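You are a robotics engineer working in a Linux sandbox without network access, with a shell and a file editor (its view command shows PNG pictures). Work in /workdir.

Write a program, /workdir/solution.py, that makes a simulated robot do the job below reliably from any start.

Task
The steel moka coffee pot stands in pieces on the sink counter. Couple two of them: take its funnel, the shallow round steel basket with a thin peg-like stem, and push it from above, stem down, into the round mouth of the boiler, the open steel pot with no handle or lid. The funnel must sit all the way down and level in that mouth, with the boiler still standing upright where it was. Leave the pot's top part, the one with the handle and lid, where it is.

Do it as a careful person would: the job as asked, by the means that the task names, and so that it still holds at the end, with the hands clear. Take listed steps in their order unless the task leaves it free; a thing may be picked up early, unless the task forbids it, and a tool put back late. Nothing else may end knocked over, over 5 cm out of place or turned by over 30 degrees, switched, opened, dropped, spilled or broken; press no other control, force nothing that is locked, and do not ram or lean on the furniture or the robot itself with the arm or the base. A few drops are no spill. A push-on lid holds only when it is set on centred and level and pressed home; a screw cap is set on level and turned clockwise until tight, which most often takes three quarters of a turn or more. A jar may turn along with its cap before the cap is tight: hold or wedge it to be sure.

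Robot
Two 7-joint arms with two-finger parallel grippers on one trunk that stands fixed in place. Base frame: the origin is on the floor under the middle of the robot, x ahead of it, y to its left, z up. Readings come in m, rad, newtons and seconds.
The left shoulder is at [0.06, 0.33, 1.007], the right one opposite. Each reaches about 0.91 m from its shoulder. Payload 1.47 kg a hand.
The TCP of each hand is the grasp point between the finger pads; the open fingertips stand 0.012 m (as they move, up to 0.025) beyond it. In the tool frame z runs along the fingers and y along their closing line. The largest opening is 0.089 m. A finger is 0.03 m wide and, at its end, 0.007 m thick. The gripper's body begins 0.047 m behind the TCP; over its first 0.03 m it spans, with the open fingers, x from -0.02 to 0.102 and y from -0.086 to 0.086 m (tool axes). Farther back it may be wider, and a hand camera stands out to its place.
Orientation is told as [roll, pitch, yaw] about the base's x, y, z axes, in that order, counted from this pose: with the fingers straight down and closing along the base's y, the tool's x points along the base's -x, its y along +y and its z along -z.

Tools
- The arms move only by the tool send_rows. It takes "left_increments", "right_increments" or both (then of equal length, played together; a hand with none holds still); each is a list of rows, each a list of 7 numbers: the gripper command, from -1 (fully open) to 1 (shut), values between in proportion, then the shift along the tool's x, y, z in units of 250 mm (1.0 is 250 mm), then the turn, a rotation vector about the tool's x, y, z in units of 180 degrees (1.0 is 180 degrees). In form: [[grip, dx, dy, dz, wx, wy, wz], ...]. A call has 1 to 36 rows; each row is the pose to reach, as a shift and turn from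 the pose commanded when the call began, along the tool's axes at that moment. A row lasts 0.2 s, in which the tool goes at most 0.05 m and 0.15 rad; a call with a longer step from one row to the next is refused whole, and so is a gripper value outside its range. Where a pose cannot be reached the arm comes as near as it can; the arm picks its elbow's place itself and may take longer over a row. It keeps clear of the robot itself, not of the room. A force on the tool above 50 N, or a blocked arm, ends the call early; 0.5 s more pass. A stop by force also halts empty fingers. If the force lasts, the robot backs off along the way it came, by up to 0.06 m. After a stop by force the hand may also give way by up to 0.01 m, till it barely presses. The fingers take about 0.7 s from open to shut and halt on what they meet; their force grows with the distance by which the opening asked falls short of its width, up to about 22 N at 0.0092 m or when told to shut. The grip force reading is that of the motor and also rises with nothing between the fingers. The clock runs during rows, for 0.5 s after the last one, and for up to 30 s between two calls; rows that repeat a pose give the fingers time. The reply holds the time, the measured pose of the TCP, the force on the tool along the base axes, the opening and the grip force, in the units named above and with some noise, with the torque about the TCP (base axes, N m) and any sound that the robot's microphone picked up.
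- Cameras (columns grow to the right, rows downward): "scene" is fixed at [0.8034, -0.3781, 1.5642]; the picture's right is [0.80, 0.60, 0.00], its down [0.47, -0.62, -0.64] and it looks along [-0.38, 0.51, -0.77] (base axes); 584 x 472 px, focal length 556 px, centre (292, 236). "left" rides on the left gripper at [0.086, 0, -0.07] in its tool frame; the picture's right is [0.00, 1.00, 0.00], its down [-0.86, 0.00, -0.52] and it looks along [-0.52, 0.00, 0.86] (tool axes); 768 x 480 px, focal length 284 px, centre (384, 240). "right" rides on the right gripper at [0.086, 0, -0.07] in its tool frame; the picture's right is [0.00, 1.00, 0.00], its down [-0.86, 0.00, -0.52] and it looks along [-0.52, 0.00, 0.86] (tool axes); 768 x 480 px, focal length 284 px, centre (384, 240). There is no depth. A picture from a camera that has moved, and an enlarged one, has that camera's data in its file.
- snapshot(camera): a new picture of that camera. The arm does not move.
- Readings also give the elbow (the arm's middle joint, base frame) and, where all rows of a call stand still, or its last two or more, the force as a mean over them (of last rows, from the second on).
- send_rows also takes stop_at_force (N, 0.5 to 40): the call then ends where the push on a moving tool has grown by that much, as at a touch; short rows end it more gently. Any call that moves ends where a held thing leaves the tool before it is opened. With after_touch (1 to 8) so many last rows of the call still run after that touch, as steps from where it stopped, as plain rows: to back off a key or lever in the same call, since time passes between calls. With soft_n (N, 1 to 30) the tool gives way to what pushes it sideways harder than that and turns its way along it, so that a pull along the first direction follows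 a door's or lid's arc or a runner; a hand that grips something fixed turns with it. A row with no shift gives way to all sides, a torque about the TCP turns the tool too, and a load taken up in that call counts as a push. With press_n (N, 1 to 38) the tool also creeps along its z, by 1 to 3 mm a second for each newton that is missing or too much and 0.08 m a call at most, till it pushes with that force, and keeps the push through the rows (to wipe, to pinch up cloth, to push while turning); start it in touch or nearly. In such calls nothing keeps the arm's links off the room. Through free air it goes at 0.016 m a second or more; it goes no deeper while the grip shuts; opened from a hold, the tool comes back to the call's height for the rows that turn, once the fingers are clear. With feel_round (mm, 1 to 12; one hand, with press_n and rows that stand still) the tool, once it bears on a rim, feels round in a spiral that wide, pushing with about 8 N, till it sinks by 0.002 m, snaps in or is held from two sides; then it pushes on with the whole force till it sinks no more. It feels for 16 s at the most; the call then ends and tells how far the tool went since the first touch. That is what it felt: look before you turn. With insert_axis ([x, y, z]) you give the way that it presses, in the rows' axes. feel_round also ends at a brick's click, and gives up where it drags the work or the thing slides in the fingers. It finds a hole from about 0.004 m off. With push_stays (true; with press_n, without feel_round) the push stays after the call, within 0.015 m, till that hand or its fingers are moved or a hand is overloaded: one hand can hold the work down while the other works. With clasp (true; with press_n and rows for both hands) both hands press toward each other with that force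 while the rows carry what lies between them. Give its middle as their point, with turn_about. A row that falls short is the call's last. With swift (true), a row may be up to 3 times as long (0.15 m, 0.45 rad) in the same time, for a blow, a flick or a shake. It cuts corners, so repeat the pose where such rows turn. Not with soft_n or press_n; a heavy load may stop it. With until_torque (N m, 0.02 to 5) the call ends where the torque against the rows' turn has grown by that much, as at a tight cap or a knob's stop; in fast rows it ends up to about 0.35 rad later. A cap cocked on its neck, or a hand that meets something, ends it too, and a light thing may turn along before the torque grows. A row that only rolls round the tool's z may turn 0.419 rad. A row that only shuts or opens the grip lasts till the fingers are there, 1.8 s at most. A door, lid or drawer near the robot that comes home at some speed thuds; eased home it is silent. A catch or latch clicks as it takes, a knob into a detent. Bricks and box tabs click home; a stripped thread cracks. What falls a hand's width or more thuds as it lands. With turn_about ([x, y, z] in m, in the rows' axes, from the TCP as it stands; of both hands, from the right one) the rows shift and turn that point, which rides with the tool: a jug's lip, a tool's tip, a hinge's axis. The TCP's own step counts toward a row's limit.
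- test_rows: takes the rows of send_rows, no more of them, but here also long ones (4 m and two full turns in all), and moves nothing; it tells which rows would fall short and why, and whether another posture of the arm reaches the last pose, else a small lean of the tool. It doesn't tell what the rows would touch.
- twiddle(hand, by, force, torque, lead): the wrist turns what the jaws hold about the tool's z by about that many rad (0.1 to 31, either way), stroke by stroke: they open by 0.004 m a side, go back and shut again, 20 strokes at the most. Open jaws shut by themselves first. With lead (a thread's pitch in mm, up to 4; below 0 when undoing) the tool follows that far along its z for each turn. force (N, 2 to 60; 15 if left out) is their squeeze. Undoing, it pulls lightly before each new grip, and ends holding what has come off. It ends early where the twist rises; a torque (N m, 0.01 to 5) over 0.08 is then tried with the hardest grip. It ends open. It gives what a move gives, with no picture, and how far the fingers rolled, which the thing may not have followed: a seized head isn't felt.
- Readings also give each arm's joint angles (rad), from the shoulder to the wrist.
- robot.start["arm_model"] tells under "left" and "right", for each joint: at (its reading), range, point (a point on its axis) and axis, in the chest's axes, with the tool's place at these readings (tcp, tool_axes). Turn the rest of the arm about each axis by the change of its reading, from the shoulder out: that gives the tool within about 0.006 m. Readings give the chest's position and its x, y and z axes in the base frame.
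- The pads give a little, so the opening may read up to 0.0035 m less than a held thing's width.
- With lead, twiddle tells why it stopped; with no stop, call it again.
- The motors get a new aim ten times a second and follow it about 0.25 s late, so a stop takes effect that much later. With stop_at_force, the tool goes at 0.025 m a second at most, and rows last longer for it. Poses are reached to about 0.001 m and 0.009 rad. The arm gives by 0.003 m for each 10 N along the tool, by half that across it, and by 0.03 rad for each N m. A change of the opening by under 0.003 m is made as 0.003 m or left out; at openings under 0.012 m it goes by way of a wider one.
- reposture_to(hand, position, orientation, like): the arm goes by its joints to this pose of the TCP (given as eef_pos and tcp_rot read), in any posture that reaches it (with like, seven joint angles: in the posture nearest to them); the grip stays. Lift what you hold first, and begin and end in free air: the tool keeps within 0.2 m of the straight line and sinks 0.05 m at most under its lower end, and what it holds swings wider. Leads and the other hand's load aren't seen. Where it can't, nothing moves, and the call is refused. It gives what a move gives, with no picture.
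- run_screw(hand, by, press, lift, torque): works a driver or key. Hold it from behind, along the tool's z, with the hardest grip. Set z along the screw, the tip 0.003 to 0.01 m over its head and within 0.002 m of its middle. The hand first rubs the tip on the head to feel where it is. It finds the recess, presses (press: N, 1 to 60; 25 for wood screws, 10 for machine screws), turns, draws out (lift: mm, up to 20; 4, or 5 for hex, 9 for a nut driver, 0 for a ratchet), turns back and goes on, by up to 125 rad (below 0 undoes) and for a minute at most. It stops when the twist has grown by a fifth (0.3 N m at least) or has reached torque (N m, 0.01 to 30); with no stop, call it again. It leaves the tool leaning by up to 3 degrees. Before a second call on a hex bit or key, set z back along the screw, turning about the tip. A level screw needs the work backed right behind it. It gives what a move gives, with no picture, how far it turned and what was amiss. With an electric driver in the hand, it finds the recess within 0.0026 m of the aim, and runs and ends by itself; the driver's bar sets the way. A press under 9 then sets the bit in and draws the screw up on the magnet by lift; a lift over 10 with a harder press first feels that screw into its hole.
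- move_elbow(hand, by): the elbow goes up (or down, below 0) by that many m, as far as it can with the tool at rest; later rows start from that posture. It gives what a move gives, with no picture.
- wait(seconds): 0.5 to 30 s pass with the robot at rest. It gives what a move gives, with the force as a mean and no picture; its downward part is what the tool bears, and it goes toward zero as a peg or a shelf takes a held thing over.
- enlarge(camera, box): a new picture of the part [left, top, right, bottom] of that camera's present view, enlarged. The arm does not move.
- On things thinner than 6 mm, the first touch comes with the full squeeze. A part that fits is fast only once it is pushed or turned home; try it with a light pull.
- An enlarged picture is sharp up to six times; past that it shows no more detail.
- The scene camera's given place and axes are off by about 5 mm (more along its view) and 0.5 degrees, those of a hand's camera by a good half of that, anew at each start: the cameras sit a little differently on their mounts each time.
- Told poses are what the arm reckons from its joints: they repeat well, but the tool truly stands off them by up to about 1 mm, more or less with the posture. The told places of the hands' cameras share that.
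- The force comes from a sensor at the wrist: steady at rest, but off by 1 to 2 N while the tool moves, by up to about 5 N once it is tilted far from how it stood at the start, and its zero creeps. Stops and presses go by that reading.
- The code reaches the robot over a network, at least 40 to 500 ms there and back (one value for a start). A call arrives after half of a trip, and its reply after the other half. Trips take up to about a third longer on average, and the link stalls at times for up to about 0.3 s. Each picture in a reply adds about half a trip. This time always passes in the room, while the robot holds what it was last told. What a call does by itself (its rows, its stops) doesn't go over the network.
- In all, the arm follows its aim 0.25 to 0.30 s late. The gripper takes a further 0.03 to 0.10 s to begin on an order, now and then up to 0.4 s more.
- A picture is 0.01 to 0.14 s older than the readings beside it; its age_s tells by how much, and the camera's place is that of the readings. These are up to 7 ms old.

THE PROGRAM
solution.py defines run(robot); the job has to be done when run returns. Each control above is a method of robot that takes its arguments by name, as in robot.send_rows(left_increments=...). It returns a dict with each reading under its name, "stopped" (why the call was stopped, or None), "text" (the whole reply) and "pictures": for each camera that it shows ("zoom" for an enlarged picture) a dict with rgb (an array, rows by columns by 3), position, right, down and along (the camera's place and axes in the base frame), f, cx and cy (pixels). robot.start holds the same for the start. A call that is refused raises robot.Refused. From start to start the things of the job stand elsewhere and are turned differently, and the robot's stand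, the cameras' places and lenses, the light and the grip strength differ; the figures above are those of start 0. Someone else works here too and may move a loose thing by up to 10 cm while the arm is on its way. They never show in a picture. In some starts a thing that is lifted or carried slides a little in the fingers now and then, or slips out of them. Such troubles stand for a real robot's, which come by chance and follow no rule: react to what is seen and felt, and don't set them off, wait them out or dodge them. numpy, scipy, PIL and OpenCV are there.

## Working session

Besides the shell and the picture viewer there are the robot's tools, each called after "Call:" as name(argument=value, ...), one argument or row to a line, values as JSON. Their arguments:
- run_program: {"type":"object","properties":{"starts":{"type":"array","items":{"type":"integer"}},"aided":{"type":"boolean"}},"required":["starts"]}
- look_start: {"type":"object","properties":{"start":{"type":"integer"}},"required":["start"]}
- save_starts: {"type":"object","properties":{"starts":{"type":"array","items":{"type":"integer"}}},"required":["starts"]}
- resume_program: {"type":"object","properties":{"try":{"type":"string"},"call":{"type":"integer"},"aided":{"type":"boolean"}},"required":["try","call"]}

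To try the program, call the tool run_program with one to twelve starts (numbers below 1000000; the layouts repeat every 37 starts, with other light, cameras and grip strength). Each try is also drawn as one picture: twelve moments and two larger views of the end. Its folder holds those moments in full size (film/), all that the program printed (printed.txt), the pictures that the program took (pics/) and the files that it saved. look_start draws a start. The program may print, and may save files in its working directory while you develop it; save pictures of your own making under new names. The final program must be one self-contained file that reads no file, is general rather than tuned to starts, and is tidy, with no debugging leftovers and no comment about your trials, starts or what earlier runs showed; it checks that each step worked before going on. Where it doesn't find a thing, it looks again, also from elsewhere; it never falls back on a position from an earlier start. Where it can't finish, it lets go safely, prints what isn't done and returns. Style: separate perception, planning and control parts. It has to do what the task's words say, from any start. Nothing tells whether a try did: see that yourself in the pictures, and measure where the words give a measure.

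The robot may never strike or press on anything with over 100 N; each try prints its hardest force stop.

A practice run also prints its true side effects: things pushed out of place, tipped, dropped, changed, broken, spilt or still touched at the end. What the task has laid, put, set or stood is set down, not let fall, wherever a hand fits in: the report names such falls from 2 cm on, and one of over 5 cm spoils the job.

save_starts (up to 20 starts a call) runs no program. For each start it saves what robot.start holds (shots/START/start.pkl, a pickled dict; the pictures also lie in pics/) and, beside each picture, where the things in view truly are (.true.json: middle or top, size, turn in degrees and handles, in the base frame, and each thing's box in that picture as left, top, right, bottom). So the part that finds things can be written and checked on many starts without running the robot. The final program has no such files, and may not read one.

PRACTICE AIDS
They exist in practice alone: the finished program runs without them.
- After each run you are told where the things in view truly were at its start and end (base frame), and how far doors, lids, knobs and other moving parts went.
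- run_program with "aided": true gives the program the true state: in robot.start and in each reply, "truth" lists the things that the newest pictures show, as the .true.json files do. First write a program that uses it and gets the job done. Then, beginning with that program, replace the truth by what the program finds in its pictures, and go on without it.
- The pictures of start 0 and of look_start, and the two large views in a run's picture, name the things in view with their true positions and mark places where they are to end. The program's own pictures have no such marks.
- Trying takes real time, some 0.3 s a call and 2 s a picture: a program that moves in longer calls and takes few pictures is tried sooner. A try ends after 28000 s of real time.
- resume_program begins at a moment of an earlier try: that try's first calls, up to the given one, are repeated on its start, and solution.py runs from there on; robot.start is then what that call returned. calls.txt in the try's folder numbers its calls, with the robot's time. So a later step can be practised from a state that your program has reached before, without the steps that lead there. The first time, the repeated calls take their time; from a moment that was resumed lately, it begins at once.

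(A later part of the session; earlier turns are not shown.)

```bash
cd /workdir && cat src/e_planning.py src/g_job.py
```

```text
# ----------------------------------------------------------------------------------------------------
# Planning: hand poses from part poses
# ----------------------------------------------------------------------------------------------------

SHOULDERS = {hand: np.array([0.06, 0.33 * SIDE[hand], 1.007]) for hand in HANDS}
CARRY_HEIGHT = 0.12
BEST_LEAN, MOST_LEAN = np.radians(35), np.radians(66)

# Places of the left hand as (x, y, z, heading, lean); the right hand takes their mirror image.
LOOKOUTS = [(0.42, 0.25, 1.18, -0.3, 0.87), (0.5, 0.38, 1.2, -0.5, 0.7), (0.36, 0.17, 1.22, 0.3, 0.7)]
# Shifts that give each new search for a fallen funnel other views than the one before.
SIDESTEPS = [(0, 0, 0), (0.02, 0.05, 0), (-0.02, -0.05, 0), (0.03, -0.02, 0.01)]

# The open hand as balls (x, y, z, radius) in the tool's frame: fingertips, fingers, links, camera, palm and wrist.
HAND_BALLS = np.array([(x, y, 0.017, 0.006) for x in (-0.011, 0.011) for y in (-0.048, 0.048)]
                      + [(0, y, -0.03, 0.022) for y in (-0.052, 0.052)]
                      + [(0, y, -0.064, 0.028) for y in (-0.066, 0.066)]
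                      + [(0.086, 0, -0.066, 0.036), (0, 0, -0.095, 0.054), (0, 0, -0.128, 0.06),
                         (0, 0, -0.17, 0.06), (0, 0, -0.25, 0.07)])


def tool_axes(heading, lean):
    """The fingers point down, leaning towards the heading, with the camera on that side."""
    return tipped(heading, -lean) @ np.diag([1.0, -1.0, -1.0])


def lookout(hand, place):
    x, y, z, heading, lean = place
    return Pose(np.array([x, SIDE[hand] * y, z]), tool_axes(SIDE[hand] * heading, lean))


def way_to_lookout(hand, tool, wrist_angle, place):
    """A path that rolls the wrist through the middle of its range, not against its stops."""
    end = lookout(hand, place)
    return [tool.shifted((end.at - tool.at) / 2).spun(SIDE[hand] * wrist_angle / 2), end]


def watch_post(hand, boiler):
    """Where the free hand is out of the way and has the boiler in view."""
    at = np.array([0.36, SIDE[hand] * 0.5, 1.2])
    return Pose(at, tool_axes(np.clip(bearing(at, boiler.at), -0.8, 0.8), 0.95))


def spare_reach(hand, tool):
    """How much farther the arm could stretch at this pose."""
    wrist = tool.at - 0.247 * tool.z - SHOULDERS[hand]
    along = wrist @ tool.z
    return 0.649 - np.hypot(along, np.linalg.norm(wrist - along * tool.z) - 0.076)


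def above(hand, point, height):
    """The tool over a point with its camera looking down, or leaning as much farther as its reach asks for."""
    heading = bearing(SHOULDERS[hand], point)
    tools = [Pose(point + height * UP, tool_axes(heading, lean)) for lean in np.arange(BEST_LEAN, 1.3, 0.05)]
    return next((tool for tool in tools if spare_reach(hand, tool) > 0.02), tools[-1])


def backed_off(tool, distance):
    """The tool drawn back from a grasp, as nearly upward as it can without brushing what is between its jaws."""
    closing = tool.axes[:, 1]
    return tool.shifted(distance * unit(UP - closing[2] * closing))


def lifted(tool):
    """The pose over this one from which the hand can travel with the funnel."""
    rise = np.clip(COUNTER_HEIGHT + BOILER_HEIGHT + CARRY_HEIGHT - tool.at[2], 0, CARRY_HEIGHT)
    tool = backed_off(tool, rise)
    return tool.at_height(max(tool.at[2], COUNTER_HEIGHT + 0.13))


def holding(held, funnel):
    """The tool's pose that brings the held funnel to the given pose, with the jaws closing along that pose's y."""
    ahead = unit(np.cross(held.z, [0.0, 1.0, 0.0]))
    axes = funnel.axes @ np.array([ahead, np.cross(held.z, ahead), held.z])
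    return Pose(funnel.at - axes @ held.at, axes)


def following(tool, expected, seen):
    """The tool's pose that is to the funnel as seen what `tool` is to the funnel as expected."""
    rotation = swing(expected.z, seen.z)
    return Pose(seen.at + rotation @ (tool.at - expected.at), rotation @ tool.axes)


def fingertip_drop(tool, length):
    """How far the lowest corner of the fingers, `length` beyond the grasp point, lies below that point."""
    return length * -tool.z[2] + 0.015 * abs(tool.axes[2, 0])


def slid_poses(held):
    """Where the funnel may be in the fingers after a slide along its axis or a swing between the pads."""
    return [Pose(turn("y", angle) @ (held.at - slide * held.z), turn("y", angle) @ held.axes)
            for slide in (0, 0.01, 0.02) for angle in (0, -0.15, 0.15)]


class Room:
    """The free space over the counter and in the sink. Lengths are counted from the middle of the sink's edge."""

    WALL = 0.245
    SINK_LIP, SINK_ROUNDING = 0.006, 0.07
    # Upright cylinders (x, y, radius, bottom, top) round the tap, its spout, the kettle, the pot's top and the sponge.
    KEEP_OUT = [(0.195, 0.017, 0.045, 0.17, 0.41), (0.115, 0.025, 0.05, 0.32, 0.41), (0.14, -0.52, 0.085, 0, 0.24),
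                (0.015, -0.742, 0.07, 0, 0.16), (-0.163, -0.821, 0.05, 0, 0.035)]
    # Where a fallen funnel may lie: the hand that looks, its lean, the places it looks from, and two corners.
    LANDING_AREAS = [("left", 0.85, [(-0.16, -0.44, 0.27), (-0.1, -0.3, 0.27), (-0.16, -0.16, 0.25)],
                      [(-0.215, -0.58, 0), (0.24, 0.22, 0)]),
                     ("left", BEST_LEAN, [(-0.06, -0.09, 0.13), (-0.15, 0, 0.15), (-0.07, 0.08, 0.13)],
                      [(-0.14, -0.14, -SINK_DEPTH), (0.14, 0.14, -SINK_DEPTH)]),
                     ("right", 0.7, [(-0.2, -0.75, 0.27), (-0.14, -0.62, 0.28), (-0.2, -0.5, 0.27)],
                      [(-0.215, -0.9, 0), (0.1, -0.48, 0)])]
    FREE_SPOTS = [(-0.06, -0.29, 0), (0.03, -0.29, 0), (-0.06, -0.37, 0), (-0.06, -0.45, 0), (-0.06, -0.53, 0)]

    def __init__(self, sink, boiler):
        self.sink, self.boiler = sink, boiler

    def gaps(self, points):
        """How far each point is from the nearest obstacle."""
        x, y, z = (points - self.sink).T
        inset = (1 - sink_radius(points - self.sink)) * SINK_HALF_SIZE.mean() - self.SINK_LIP
        bowl = self.SINK_ROUNDING - np.hypot(np.maximum(self.SINK_ROUNDING - inset, 0),
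                                             np.maximum(self.SINK_ROUNDING - SINK_DEPTH - z, 0))
        gaps = [np.where(z > 0, np.hypot(z, np.maximum(inset, 0)), bowl), self.WALL - x]
        boiler = (*(self.boiler.at - self.sink)[:2], BOILER_RADIUS, 0, BOILER_HEIGHT)
        for middle_x, middle_y, radius, bottom, top in self.KEEP_OUT + [boiler]:
            gaps.append(np.max([np.hypot(x - middle_x, y - middle_y) - radius, bottom - z, z - top], axis=0))
        return np.min(gaps, axis=0)

    def allows(self, hand, *path, slack=0.0):
        """Whether the arm reaches these poses, with the hand's balls nowhere deeper than `slack` in an obstacle."""
        return (all(spare_reach(hand, tool) > 0.015 for tool in path)
                and all(np.all(self.gaps(tool.place(HAND_BALLS[:, :3])) > HAND_BALLS[:, 3] - slack)
                        for tool in chain(path, steps_along(path, 0.03))))

    def rests(self):
        """Ways for the funnel to lie on the counter, clear of the boiler, as (spot, heading of its mouth)."""
        headings = np.pi + np.array([-0.5, 0.5, -1, 1, 0, -1.5, 1.5, -2.3, 2.3, np.pi])
        for spot, heading in product(self.sink + self.FREE_SPOTS, headings):
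            outline = resting_funnel(spot, heading, LYING_TILT).place(FUNNEL_OUTLINE)
            if all(flat_distance(point, self.boiler.at) > BOILER_RADIUS + 0.06 for point in outline):
                yield spot, heading

    def landing_areas(self, aside):
        """For each area the hand, its poses for the pictures (moved aside as asked) and the two corners."""
        for hand, lean, points, corners in self.LANDING_AREAS:
            tools = [Pose(point + aside, tool_axes(0, lean)) for point in self.sink + points]
            yield hand, tools, self.sink + corners


@dataclass
class Grasp:
    """A way to hold the funnel: its pose in the tool's frame, and the width between the jaws."""
    held: Pose
    width: float
    suits_boiler: bool
    cost: float


def all_grasps():
    """The ways to take the funnel. Only a grasp across the rim, from its open side, lets it enter the boiler."""
    basket, stem = 2 * FUNNEL_BORE, 2 * STEM_RADIUS
    for depth, shortfall, width in ((-0.001, 0, basket), (0.012, 0, basket), (0.026, 0, basket), (0.058, 0.01, stem)):
        for lean in np.radians(np.arange(-175, 181, 5)):
            axes = tool_axes(0, lean)
            held = Pose(-depth * UP - shortfall * axes[:, 2], axes).inverse()
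            x, _, z = held.place(FUNNEL_OUTLINE).T
            meets_palm = np.any((z < -0.042) & (x > -0.025))
            if depth < 0 and 0.4 < lean < MOST_LEAN:
                yield Grasp(held, width, True, abs(lean - BEST_LEAN))
            elif depth > 0 and not meets_palm:
                yield Grasp(held, width, False, 10 + 5 * depth)
    for roll in (-np.pi / 2, np.pi / 2):
        pinch = Pose(np.array([-FUNNEL_BORE, 0, -BASKET_HEIGHT / 2]), tool_axes(0, np.pi / 2)).spun(roll)
        yield Grasp(pinch.inverse(), BASKET_HEIGHT, False, 20)


def hand_poses(hand, funnel, helds):
    """For each hold, (cost, pose) of the hand on all sides of the funnel's axis where its fingers point downward."""
    easy = above(hand, funnel.at, 0)
    level = Pose(funnel.at, tipped(bearing(np.zeros(3), funnel.z), funnel.tilt))
    sides = [level.spun(angle) for angle in circle(24)]
    for held in helds:
        tools = (side @ held.inverse() for side in sides)
        yield [(2 * abs(tool.axes[2, 1]) + 0.4 * tool.angle_to(easy), tool) for tool in tools
               if -tool.z[2] > np.cos(MOST_LEAN) and abs(tool.axes[2, 1]) < 0.5]


def ranked_picks(room, funnel, grasps, tried):
    """All (hand, grasp, pose of the tool) that come at the funnel from above: the easy and untried ones first."""
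    def repeats(tool):
        return sum(flat_distance(tool.at, old.at) < 0.02 and tool.angle_to(old) < 0.3 for old in tried)

    picks = []
    for hand in HANDS:
        distance = max(flat_distance(SHOULDERS[hand], point) for point in (funnel.at, room.boiler.at))
        for grasp, poses in zip(grasps, hand_poses(hand, funnel, [grasp.held for grasp in grasps])):
            picks += [(cost + grasp.cost + 2 * distance + 6 * repeats(tool), hand, grasp, tool) for cost, tool in poses]
    return [pick[1:] for pick in sorted(picks, key=lambda pick: pick[0])]


@dataclass
class Way:
    """Where a hand goes with the funnel: it first looks from `start`, and `seat` is None if it only lays it down."""
    start: Pose
    path: list
    seat: Pose | None = None


@dataclass
class Plan:
    """A hand takes the funnel at the pose `pick`, and brings it along a way. `path` is the whole round."""
    hand: str
    grasp: Grasp
    pick: Pose
    way: Way
    path: list


class Planner:
    """Chooses grasps and ways for one place of the boiler."""

    def __init__(self, room):
        self.room = room
        self.grasps = list(all_grasps())

    def ways_in(self, hand, held):
        """Ways into the boiler's mouth, one for each side from which the hand can bring the funnel there."""
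        mouth = self.room.boiler.at
        for offset in (0, -0.5, 0.5, -1, 1):
            seat = Pose(mouth, turn("z", bearing(SHOULDERS[hand], mouth) + SIDE[hand] * offset))
            high, low, end = (holding(held, seat.shifted(height * UP)) for height in (CARRY_HEIGHT, 0.035, 0.02))
            if self.room.allows(hand, high, low):
                yield Way(above(hand, mouth, CARRY_HEIGHT), [high, end], seat)

    @cached_property
    def rests(self):
        """The room's rests, first those that leave a wide choice of grasps for the way in."""
        grasps = [grasp for grasp in self.grasps if grasp.suits_boiler]

        def choices(rest):
            return len(list(islice(self.plans(resting_funnel(*rest, LYING_TILT), grasps=grasps, slacks=[0]), 36)))

        return sorted(self.room.rests(), key=choices, reverse=True)

    def ways_down(self, hand, held):
        """Ways to lay the held funnel on the counter for a new grasp."""
        for (spot, heading), tilt in product(self.rests, LYING_TILT + np.array([0, 0.35, 0.7])):
            poses = next(hand_poses(hand, resting_funnel(spot, heading, tilt), [held]))
            for _, tool in sorted(poses, key=lambda pose: pose[0]):
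                if self.room.allows(hand, tool, lifted(tool)):
                    start = above(hand, spot, 0.2)
                    yield Way(start, [start, lifted(tool), tool])
                    break

    def plans(self, funnel, tried=(), grasps=None, slacks=(0, 0.008)):
        """The ways to move the funnel on, the best first. Tight ones, where the hand has to feel its way, come last."""
        room = self.room
        for slack, (hand, grasp, pick) in product(slacks, ranked_picks(room, funnel, grasps or self.grasps, tried)):
            retreat = [pick, backed_off(pick, CARRY_HEIGHT), lifted(pick)]
            if room.allows(hand, *retreat, slack=slack):
                ways = self.ways_in if grasp.suits_boiler else self.ways_down
                for way in islice(ways(hand, grasp.held), 3):
                    if room.allows(hand, way.start, retreat[-1], *way.path[:-1]):
                        yield Plan(hand, grasp, pick, way, [way.start, *retreat[:0:-1], *retreat, *way.path])


# ----------------------------------------------------------------------------------------------------
# The job
# ----------------------------------------------------------------------------------------------------

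MOST_ATTEMPTS = 14
LEVEL_TILT = np.radians(5)
SHUT_FINGERTIP = np.array([-0.015, 0, 0.0245])


def other(hand):
    return HANDS[1 - HANDS.index(hand)]


class Job:
    """Looks, plans and acts in turn. After any setback it empties the hand and begins again with a new look."""

    def __init__(self, robot):
        self.arms, self.eyes = Arms(robot), Eyes(robot)
        self.hand = HANDS[0]
        self.room = self.held = None
        self.tried_picks = []
        self.sidesteps = cycle(SIDESTEPS)

    @property
    def tool(self):
        return self.arms.pose(self.hand)

    def do(self):
        for number in range(MOST_ATTEMPTS):
            try:
                if self.attempt(untouched=number == 0):
                    return
            except Setback as setback:
                print(f"Looking again, as {setback}.")
            self.let_go()
        raise Failure("several attempts did not get it there")

    def attempt(self, untouched):
        """Seats the funnel, or lays it down another way if no grasp suits the boiler. Tells whether it is seated."""
        funnel = self.survey(untouched)
        if self.is_in_boiler(funnel):
            self.arms.move_both(self.paths(self.hand, [above(self.hand, funnel.at, CARRY_HEIGHT)]))
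        else:
            plan = self.choose_plan(funnel)
            self.arms.move_both(self.paths(self.hand, [plan.way.start]))
            if plan.way.seat is None:
                self.pick(funnel, plan)
                self.lay_down([plan.way])
                return False
            self.room.boiler = self.see(BOILER, self.room.boiler, 0.016)
            watch = Watch(self.eyes, (other(self.hand), "scene"), self.room.boiler)
            self.pick(funnel, plan)
            self.insert(plan.way.seat.axes, watch)
        self.push_home()
        return True

    def is_in_boiler(self, funnel):
        return flat_distance(funnel.at, self.room.boiler.at) < 0.02

    def survey(self, untouched):
        """Finds the boiler and the sink, and returns the funnel's pose. An untouched funnel is likely to stand."""
        for place in LOOKOUTS:
            self.go_to_lookout(place)
            views = [self.eyes.look(camera) for camera in (*HANDS, "scene")]
            sink, boiler = find_sink(views), self.eyes.search(views, BOILER, UPRIGHT_BOILER)
            missing = "boiler" if boiler is None else "sink" if sink is None else "funnel"
            if missing == "funnel":
                self.room = Room(sink, boiler)
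                standing = self.eyes.search(views, FUNNEL, UPRIGHT_FUNNEL) if untouched else None
                funnel = standing or self.find_fallen()
                if funnel:
                    return funnel
        raise Failure(f"the {missing} was not found")

    def go_to_lookout(self, place):
        arms = self.arms
        arms.send({hand: way_to_lookout(hand, arms.pose(hand), arms.wrist_angle(hand), place) for hand in HANDS})

    def paths(self, hand, path):
        """One hand's path, with the other hand going out of its way."""
        return {hand: path, other(hand): [watch_post(other(hand), self.room.boiler)]}

    def find_fallen(self):
        """The search from near by, for a funnel that stands or lies anywhere on the counter or in the sink."""
        sightings = []
        for hand, tools, corners in self.room.landing_areas(next(self.sidesteps)):
            sightings.append(fit_fallen_funnel([self.look_from(hand, tool) for tool in tools], corners))
            if sightings[-1].score > CLEAR_SCORE:
                break
        seen = best_of(sightings, 1)[0]
        may_be_boilers_rim = self.is_in_boiler(seen.pose)
        return seen.pose if seen.score > (SURE_SCORE if may_be_boilers_rim else FAIR_SCORE) else None

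    def look_from(self, hand, tool):
        self.arms.send(self.paths(hand, [tool]))
        return self.eyes.look(hand)

    def choose_plan(self, funnel):
        """The best plan that the arm can follow. Its hand becomes the working one."""
        for plan in islice(Planner(self.room).plans(funnel, self.tried_picks), 150):
            if self.arms.can_follow(self.paths(plan.hand, plan.path)):
                self.hand = plan.hand
                self.tried_picks.append(plan.pick)
                return plan
        raise Failure("no hand can take it where it is")

    def see(self, model, guess, reach, tilts=False):
        """The part's pose near the guess, measured with the working hand's camera."""
        seen = self.eyes.track(self.eyes.look(self.hand), model, [guess], reach, reach / 2, tilts)
        if seen.score < SURE_SCORE:
            raise Setback(f"the {model.name} is not where it was expected")
        return seen.pose

    def pick(self, funnel, plan):
        """Comes down on the funnel, with two more looks on the way, takes it and lifts it."""
        hand, aim = self.hand, plan.pick
        self.arms.move(hand, lifted(aim))
        try:
            self.descend(backed_off(aim, CARRY_HEIGHT))
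            for far, near, reach in ((CARRY_HEIGHT, 0.05, 0.013), (0.05, 0, 0.005)):
                seen = self.see(FUNNEL, funnel, reach, tilts=funnel.tilt > 0)
                funnel, aim = seen, following(aim, funnel, seen)
                self.descend(backed_off(aim, far), backed_off(aim, near))
            self.held = self.tool.inverse() @ funnel
            self.arms.grip(hand, SHUT)
            self.check_width(plan.grasp.width)
        except Setback:
            self.arms.grip(hand, OPEN)
            raise
        self.arms.move(hand, backed_off(aim, CARRY_HEIGHT), lifted(aim), step=0.025)
        self.check_width(plan.grasp.width)

    def descend(self, *path):
        self.arms.creep(self.hand, *path)
        self.arms.check_arrival(self.hand, path[-1])

    def check_width(self, width):
        if abs(self.arms.width(self.hand) - width) > 0.007:
            raise Setback("the funnel is not between the fingers")

    def check_hold(self):
        """Measures how the funnel sits in the fingers, and returns its pose in the room."""
        self.check_width(2 * FUNNEL_BORE)
        guesses = [self.tool @ pose for pose in slid_poses(self.held)]
        seen = self.eyes.track(self.eyes.look(self.hand), FUNNEL, guesses, 0.006, 0.004, True)
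        if seen.score < FAIR_SCORE:
            raise Setback("the funnel is not seen in the fingers")
        self.held = self.tool.inverse() @ seen.pose
        return seen.pose

    def is_lined_up(self):
        """Whether both the rim and the foot of the held funnel are on the boiler's axis."""
        funnel, boiler = self.check_hold(), self.room.boiler
        foot = funnel.at - FUNNEL_HEIGHT * funnel.z
        return flat_distance(funnel.at, boiler.at) < 0.0018 and flat_distance(foot, boiler.at) < 0.0028

    def insert(self, axes, watch):
        """Lowers the funnel into the boiler until the fingers meet the boiler's rim, and lets go of it there."""
        hand, seat = self.hand, Pose(self.room.boiler.at, axes)
        self.check_hold()
        self.arms.move(hand, holding(self.held, seat.shifted(CARRY_HEIGHT * UP)), step=0.035)
        self.check_hold()
        if not watch.sees_no_change():
            raise Setback("the boiler has been moved")
        for _ in range(6):
            aim = holding(self.held, seat)
            aim = aim.at_height(max(seat.at[2] + fingertip_drop(aim, 0.018), aim.at[2]) + 0.008)
            if not self.arms.creep(hand, aim.at_height(self.tool.at[2]), aim):
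                self.arms.move(hand, self.tool.shifted(0.01 * UP))
                self.check_hold()
            elif self.is_lined_up() and self.arms.touch(hand, 0.016, force=3):
                self.arms.move(hand, self.tool.shifted(0.001 * UP))
                if self.is_lined_up():
                    self.arms.grip(hand, OPEN)
                    return
        raise Setback("the funnel does not go into the boiler")

    def look_into_boiler(self):
        """Rises over the boiler, and returns the pose of the funnel in it."""
        boiler = self.room.boiler
        self.arms.move(self.hand, self.tool.at_height(max(self.tool.at[2], boiler.at[2] + 0.05)),
                       above(self.hand, boiler.at, 0.075), step=0.025)
        view = self.eyes.look(self.hand)
        boiler = self.eyes.track(view, BOILER, [boiler], 0.015, 0.004)
        funnel = self.eyes.track(view, FUNNEL, [boiler.pose], 0.006, tilts=True)
        if min(boiler.score, funnel.score) < SURE_SCORE or flat_distance(funnel.pose.at, boiler.pose.at) > 0.0055:
            raise Setback("the funnel is not seen in the boiler")
        self.room.boiler = boiler.pose
        return funnel.pose

    def press(self, funnel):
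        """Pushes on the floor of the basket with shut fingers, and draws a leaning funnel upright by it.

        Tells whether that floor is all the way down.
        """
        hand = self.hand
        self.arms.grip(hand, SHUT)
        aim = above(hand, funnel.at, 0)
        aim = aim.shifted(-aim.axes @ SHUT_FINGERTIP)
        self.arms.move(hand, aim.shifted(0.02 * UP), step=0.012)
        touched = self.arms.touch(hand, 0.055, force=6)
        depth = funnel.at[2] - self.tool.place(SHUT_FINGERTIP)[2]
        if touched and funnel.tilt > LEVEL_TILT / 2:
            upright = (FUNNEL_HEIGHT - BASKET_DEPTH) * (UP - funnel.z)
            self.arms.move(hand, self.tool.shifted(upright - 0.001 * UP), step=0.002)
        self.arms.move(hand, self.tool.at_height(aim.at[2] + 0.04), step=0.02)
        self.arms.grip(hand, OPEN)
        if not touched:
            raise Setback("no funnel is felt in the boiler")
        return depth > BASKET_DEPTH - 0.005

    def push_home(self):
        """Pushes the funnel in the boiler until it is felt to be down and seen to be level."""
        funnel = self.look_into_boiler()
        for _ in range(3):
            is_down = self.press(funnel)
            funnel = self.look_into_boiler()
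            if is_down and funnel.tilt < LEVEL_TILT:
                return
        raise Failure("it stays " + ("tilted" if is_down else "high") + " in the boiler's mouth when pushed")

    def lay_down(self, ways):
        """Lowers the held funnel until it bears on something, at the end of the first way that the arm can go."""
        path = next((way.path for way in ways if self.arms.can_follow({self.hand: way.path})), None)
        try:
            if path:
                self.arms.move(self.hand, *path[:-1], step=0.035)
                self.descend(path[-1].shifted(0.025 * UP))
        except Setback as setback:
            print(f"The free spot was not reached, as {setback}.")
        if self.arms.holds_something(self.hand):
            self.arms.touch(self.hand, self.tool.at[2] - COUNTER_HEIGHT + SINK_DEPTH, force=3)
            self.arms.grip(self.hand, OPEN)

    def let_go(self):
        """Lays down what the hand still holds, and raises the open hand."""
        hand = self.hand
        if self.arms.holds_something(hand):
            self.arms.send({hand: [lifted(self.tool)]}, step=0.025)
            views = [self.eyes.look(camera) for camera in (other(hand), "scene")]
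            self.room.boiler = self.eyes.search(views, BOILER, UPRIGHT_BOILER) or self.room.boiler
            self.lay_down(islice(Planner(self.room).ways_down(hand, self.held), 20))
        self.arms.send({hand: [lifted(self.tool)]}, step=0.02)
        self.arms.grip(hand, OPEN)


def run(robot):
    job = Job(robot)
    try:
        job.do()
        print("The funnel sits all the way down and level in the boiler.")
    except (Failure, robot.Refused) as failure:
        print(f"Not done: the funnel is not seated in the boiler, as {failure}.")
        job.let_go()
    job.go_to_lookout(LOOKOUTS[0])
```

```bash
cd /workdir && cat src/a_geometry.py src/b_perception.py src/c_fit.py
```

```text
"""Couples the funnel of a moka pot into its boiler.

The file has five parts: geometry, perception, planning, control and the job that ties them together.
Lengths are in metres and angles in radians.
"""
from dataclasses import dataclass
from functools import cached_property
from itertools import chain, cycle, islice, product

import cv2
import numpy as np
from scipy import ndimage
from scipy.spatial.transform import Rotation


# ----------------------------------------------------------------------------------------------------
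# Geometry
# ----------------------------------------------------------------------------------------------------

UP = np.array([0.0, 0.0, 1.0])
HANDS = ("left", "right")
SIDE = {"left": 1, "right": -1}
COUNTER_HEIGHT = 0.85
SINK_DEPTH = 0.136
SINK_HALF_SIZE = np.array([0.164, 0.157])

# Both parts have their origin in the middle of the rim, with z pointing out of the mouth.
FUNNEL_RADIUS = 0.036
FUNNEL_BORE = 0.0345
BASKET_HEIGHT = 0.025
BASKET_DEPTH = 0.0247
STEM_RADIUS = 0.0063
FUNNEL_HEIGHT = 0.086
FUNNEL_OUTLINE = np.array([[side * radius, 0, -depth] for side in (-1, 1) for radius, depth in (
    (FUNNEL_RADIUS, 0), (FUNNEL_RADIUS, BASKET_HEIGHT), (STEM_RADIUS, 0.065), (STEM_RADIUS, FUNNEL_HEIGHT))])
LYING_TILT, BALANCED_TILT = np.radians([65, 97])
BOILER_RADIUS = 0.0555
BOILER_HEIGHT = 0.09


class Failure(Exception):
    """The job cannot go on."""


def unit(vectors):
    return vectors / np.linalg.norm(vectors, axis=-1, keepdims=True)


def turn(axis, angle):
    return Rotation.from_euler(axis, angle).as_matrix()


def tipped(heading, tilt):
    """Axes whose z leans by `tilt` towards the heading and whose y stays level."""
    return turn("z", heading) @ turn("y", tilt)


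def circle(count):
    return np.arange(count) * 2 * np.pi / count


def compass(count):
    """Level directions, evenly spread."""
    return np.column_stack([np.cos(circle(count)), np.sin(circle(count)), np.zeros(count)])


def sink_radius(offsets):
    """A distance from the middle of the sink that is 1 all along its edge, a rounded square."""
    return np.linalg.norm(offsets[..., :2] / SINK_HALF_SIZE, ord=3.2, axis=-1)


def angle_between(a, b):
    return np.arccos(np.clip(unit(a) @ unit(b), -1, 1))


def swing(a, b):
    """The shortest rotation that takes the direction a to b."""
    normal = np.cross(a, b) + 1e-12
    return Rotation.from_rotvec(unit(normal) * angle_between(a, b)).as_matrix()


def flat_distance(a, b):
    return np.linalg.norm((a - b)[:2])


def bearing(origin, point):
    return np.arctan2(point[1] - origin[1], point[0] - origin[0])


@dataclass
class Pose:
    at: np.ndarray
    axes: np.ndarray

    @property
    def z(self):
        return self.axes[:, 2]

    @property
    def tilt(self):
        return angle_between(self.z, UP)

    def __matmul__(self, other):
        return Pose(self.place(other.at), self.axes @ other.axes)

    def place(self, points):
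        return self.at + points @ self.axes.T

    def inverse(self):
        return Pose(-self.axes.T @ self.at, self.axes.T)

    def shifted(self, shift):
        return Pose(self.at + shift, self.axes)

    def at_height(self, height):
        return self.shifted((height - self.at[2]) * UP)

    def spun(self, angle):
        return Pose(self.at, self.axes @ turn("z", angle))

    def angle_to(self, other):
        return np.arccos(np.clip((np.sum(self.axes * other.axes) - 1) / 2, -1, 1))


def steps_along(path, step):
    """Poses from the first of a path through the others, at most `step` and a small turn apart."""
    for start, end in zip(path, path[1:]):
        shift, rotation = end.at - start.at, Rotation.from_matrix(start.axes.T @ end.axes).as_rotvec()
        count = max(1, int(np.ceil(max(np.linalg.norm(shift) / step, np.linalg.norm(rotation) / 0.13))))
        for share in np.arange(1, count + 1) / count:
            yield Pose(start.at + share * shift, start.axes @ Rotation.from_rotvec(share * rotation).as_matrix())


def resting_funnel(place, heading, tilt):
    """The funnel with its rim over a place and its lowest point level with that place."""
    axes = tipped(heading, tilt)
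    return Pose(place - np.min(FUNNEL_OUTLINE @ turn("y", tilt)[2]) * UP, axes)


def tool_pose(readings, hand):
    axes = Rotation.from_euler("xyz", readings[hand + "_tcp_rot"]).as_matrix() @ np.diag([-1.0, 1.0, -1.0])
    return Pose(np.array(readings[hand + "_eef_pos"], float), axes)


# ----------------------------------------------------------------------------------------------------
# Perception: wire models of the parts, matched against the edges in the pictures
# ----------------------------------------------------------------------------------------------------
# A wire is an array of rows [point, tangent]: places on an edge, and the way the edge runs there.

def segment(start, end, count):
    start, end = np.array(start, float), np.array(end, float)
    points = start + np.outer((np.arange(count) + 0.5) / count, end - start)
    return np.stack([points, np.tile(unit(end - start), (count, 1))], axis=1)


def polygon(corners):
    return np.concatenate([segment(a, b, 3) for a, b in zip(corners, np.roll(corners, -1, axis=0))])


def ring(radii, height):
    """A level polygon of twenty corners, which take the given radii in turn."""
    return polygon(compass(20) * np.resize(radii, (20, 1)) + height * UP)


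def flanks(top, bottom, eye, count):
    """The two outlines, seen from the eye, of a cone between two (radius, height) pairs."""
    slope = (bottom[0] - top[0]) / (top[1] - bottom[1])
    cosine = (top[0] - slope * (eye[2] - top[1])) / (np.hypot(eye[0], eye[1]) + 1e-9)
    if abs(cosine) >= 1:
        return np.zeros((0, 2, 3))
    angles = np.arctan2(eye[1], eye[0]) + np.arccos(cosine) * np.array([-1, 1])
    return np.concatenate([segment(*([r * np.cos(a), r * np.sin(a), z] for r, z in (top, bottom)), count)
                           for a in angles])


def sight_radius(wire, eye, height):
    """How far from the axis the lines of sight to the wire cross the given height."""
    points = wire[:, 0]
    share = (height - points[:, 2:]) / (eye[2] - points[:, 2:] + 1e-9)
    return np.linalg.norm((points + share * (eye - points))[:, :2], axis=1)


def faces_eye(wire, eye):
    points = wire[:, 0, :2]
    return np.sum(points * (eye[:2] - points), axis=1) > 0


class Funnel:
    name = "funnel"
    period = np.pi / 10
    outer, inner = ring(FUNNEL_RADIUS, 0), ring(FUNNEL_BORE, 0)
    floor, bottom = ring(FUNNEL_BORE, -BASKET_DEPTH), ring(FUNNEL_RADIUS, -BASKET_HEIGHT)

    def edges(self, eye):
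        above, below = eye[2] > 0, eye[2] < -BASKET_HEIGHT
        stem = flanks((STEM_RADIUS, -BASKET_HEIGHT), (STEM_RADIUS, -FUNNEL_HEIGHT), eye, 14)
        wires = [self.outer[above | faces_eye(self.outer, eye)],
                 self.bottom[below | faces_eye(self.bottom, eye)],
                 flanks((FUNNEL_RADIUS, 0), (FUNNEL_RADIUS, -BASKET_HEIGHT), eye, 6),
                 stem[below | (sight_radius(stem, eye, -BASKET_HEIGHT) > FUNNEL_RADIUS)]]
        if above:
            wires += [self.inner, self.floor[sight_radius(self.floor, eye, 0) < FUNNEL_BORE]]
        return np.concatenate(wires)


class Boiler:
    name = "boiler"
    period = np.pi / 5
    outer, inner = ring([0.0445, 0.0419], 0), ring([0.0415, 0.039], 0)

    def edges(self, eye):
        wires = [self.outer, self.inner]
        if np.hypot(eye[0], eye[1]) > 0.15:
            wires.append(flanks((0.0425, 0), (BOILER_RADIUS, -BOILER_HEIGHT), eye, 10))
        return np.concatenate(wires)


class Sink:
    outline = polygon(compass(40) / sink_radius(compass(40))[:, None])

    def edges(self, eye):
        return self.outline


class OpenFingers:
    """The fingers in the tool's frame, as the hand's own camera sees them."""

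    def edges(self, eye):
        wires = []
        for side in (-1, 1):
            pad, groove, back = side * np.array([0.0444, 0.0467, 0.0516])
            wires += [segment([0.0111, pad, 0.0102], [-0.0114, pad, 0.0102], 14),
                      segment([-0.0144, pad, 0.0072], [-0.0144, pad, -0.0237], 22),
                      segment([0.0156, back, 0.0072], [0.0156, back, -0.025], 22),
                      segment([0.0156, groove, 0.0072], [0.0156, groove, -0.025], 14),
                      segment([0.0156, groove + side * 0.001, -0.028], [0.0156, back - side * 0.0005, -0.028], 8)]
        return np.concatenate(wires)


FUNNEL, BOILER, SINK, FINGERS = Funnel(), Boiler(), Sink(), OpenFingers()


class View:
    """One picture with the geometry of its camera."""

    def __init__(self, camera, picture, mount_error):
        self.camera = camera
        u, _, vt = np.linalg.svd(np.array([picture["right"], picture["down"], picture["along"]], float))
        self.axes = u @ vt
        self.eye = np.array(picture["position"], float) + mount_error @ self.axes
        self.focal = picture["f"]
        self.matrix = np.array([[self.focal, 0, picture["cx"] - 0.5],
                                [0, self.focal, picture["cy"] - 0.5], [0, 0, 1]]) @ self.axes
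        self.size = np.array(picture["rgb"].shape[1::-1])
        self.fields = {0: self.edge_field(picture["rgb"])}

    @staticmethod
    def edge_field(rgb):
        """The gradient with its angle doubled: light and dark edges count alike, and speckle cancels."""
        smooth = cv2.GaussianBlur(16 * np.sqrt(rgb.astype(np.float32)), (0, 0), 0.7)
        gx, gy = cv2.Sobel(smooth, -1, 1, 0, scale=1 / 8), cv2.Sobel(smooth, -1, 0, 1, scale=1 / 8)
        xx, yy, xy = (gx * gx).mean(axis=2), (gy * gy).mean(axis=2), (gx * gy).mean(axis=2)
        contrast = (xx + yy + cv2.GaussianBlur(xx + yy, (0, 0), 2.5)) / 2 + 4
        return np.dstack([(xx - yy) / contrast, 2 * xy / contrast])

    def field(self, blur):
        if blur not in self.fields:
            self.fields[blur] = cv2.GaussianBlur(self.fields[0], (0, 0), blur)
        return self.fields[blur]

    def project(self, points):
        rays = (points - self.eye) @ self.matrix.T
        return rays[..., :2] / np.maximum(rays[..., 2:], 1e-3)

    def pixels_per_metre(self, point):
        return self.focal / max((point - self.eye) @ self.axes[2], 1e-3)

    def blur(self, point, length):
        """A length at this point in pixels, rounded to halves."""
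        return round(2 * length * self.pixels_per_metre(point)) / 2

    def shows(self, point, margin=0):
        pixel = self.project(point)
        return bool(np.all(pixel > margin) and np.all(pixel < self.size - margin))

    def match(self, model, pose, shifts, turns=None, blur=0):
        """How well the picture's edges run along the model's, for each shift (and small turn) of the pose.

        All directions count about alike, so that one long straight edge cannot pass for a part.
        """
        points, tangents = (model.edges(pose.inverse().place(self.eye)) @ pose.axes.T).transpose(1, 0, 2)
        run = unit(self.project(pose.at + points + 1e-4 * tangents) - self.project(pose.at + points) + 1e-9)
        wanted = np.column_stack([run[:, 1] ** 2 - run[:, 0] ** 2, -2 * run[:, 0] * run[:, 1]])
        rarity = 1 / np.square(1 + wanted @ wanted.T).sum(axis=1, keepdims=True)
        wanted = (wanted * rarity / rarity.sum()).astype(np.float32)
        if turns is not None:
            points = points @ Rotation.from_rotvec(turns).as_matrix().transpose(0, 2, 1)
        offsets = (points @ self.matrix.T).astype(np.float32)
        origins = ((pose.at + shifts - self.eye) @ self.matrix.T).astype(np.float32)
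        u, v, depth = (origins[:, None, i] + offsets[..., i] for i in range(3))
        depth = np.maximum(depth, 1e-3)
        found = cv2.remap(self.field(blur), u / depth, v / depth, cv2.INTER_LINEAR)
        return found.reshape(len(shifts), -1) @ wanted.ravel()


def grid(*ranges):
    return np.stack(np.meshgrid(*ranges, indexing="ij"), axis=-1).reshape(-1, len(ranges))


def maximise(score, spread, rounds=8, samples=200):
    """Cross-entropy search round zero for the best argument of a vectorised function."""
    random = np.random.default_rng(0)
    mean, covariance = np.zeros(len(spread)), np.diag(np.square(spread))
    for _ in range(rounds):
        trials = random.multivariate_normal(mean, covariance, samples)
        trials[0] = mean
        best = trials[np.argsort(-score(trials))[:samples // 10]]
        mean, covariance = best.mean(axis=0), 0.7 * np.cov(best.T) + 0.3 * covariance
    return mean


def mount_error(readings, hand):
    """How far a hand's camera sits from its told place, in its own axes, judged by the open fingers."""
    view, tool = View(hand, readings["pictures"][hand], np.zeros(3)), tool_pose(readings, hand)
    shifts = grid(*[np.linspace(-0.009, 0.009, 19)] * 3)
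    seen = tool.shifted(shifts[view.match(FINGERS, tool, shifts, blur=1.5).argmax()])
    seen = seen.shifted(maximise(lambda trials: view.match(FINGERS, seen, trials), [0.0007] * 3))
    return view.axes @ (tool.at - seen.at)


@dataclass
class Sighting:
    pose: Pose
    score: float


def best_of(sightings, count):
    return sorted(sightings, key=lambda sighting: -sighting.score)[:count]


def sweep(view, model, guess, reach):
    """The best place for the guess within `reach` of it, sideways."""
    steps = np.arange(-reach, reach + 1e-6, 0.001)
    shifts = grid(steps, steps, [0.0])
    scores = view.match(model, guess, shifts, blur=view.blur(guess.at, 0.0006))
    return Sighting(guess.shifted(shifts[scores.argmax()]), scores.max())


def polish(views, model, pose, grain, rises, tilts):
    """Improves a pose that is off by about `grain`; its height and tilt change only where allowed."""
    shift = grain * np.array([1, 1, 1.5 * rises])
    rotation = grain * 30 * np.array([[tilts], [tilts], [1]]) * pose.axes.T

    def score(trials):
        shifts, turns = trials[:, :3] * shift, trials[:, 3:] @ rotation
        matches = [view.match(model, pose, shifts, turns, view.blur(pose.at, grain / 2)) for view in views]
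        return np.mean(matches, axis=0)

    change = maximise(score, np.ones(6))
    better = Pose(pose.at + change[:3] * shift, Rotation.from_rotvec(change[3:] @ rotation).as_matrix() @ pose.axes)
    return Sighting(better, float(score(change[None])[0]))


def fit(view, model, guesses, reach, rise=0.0, tilts=False):
    """The part's pose near one of the guesses: within `reach` sideways and about `rise` in height."""
    heights = np.linspace(-rise, rise, 2 * round(rise / 0.004) + 1)
    starts = []
    for guess in guesses:
        sight = unit(view.eye - guess.at)
        starts += [sweep(view, model, guess.spun(spin).shifted(sight * height / sight[2]), reach)
                   for height in heights for spin in np.arange(4) / 4 * model.period]
    for grain, count in ((0.0012, 8), (0.0007, 4), (0.0004, 2)):
        starts = [polish([view], model, start.pose, grain, rise > 0, tilts) for start in best_of(starts, count)]
    return best_of(starts, 1)[0]
```

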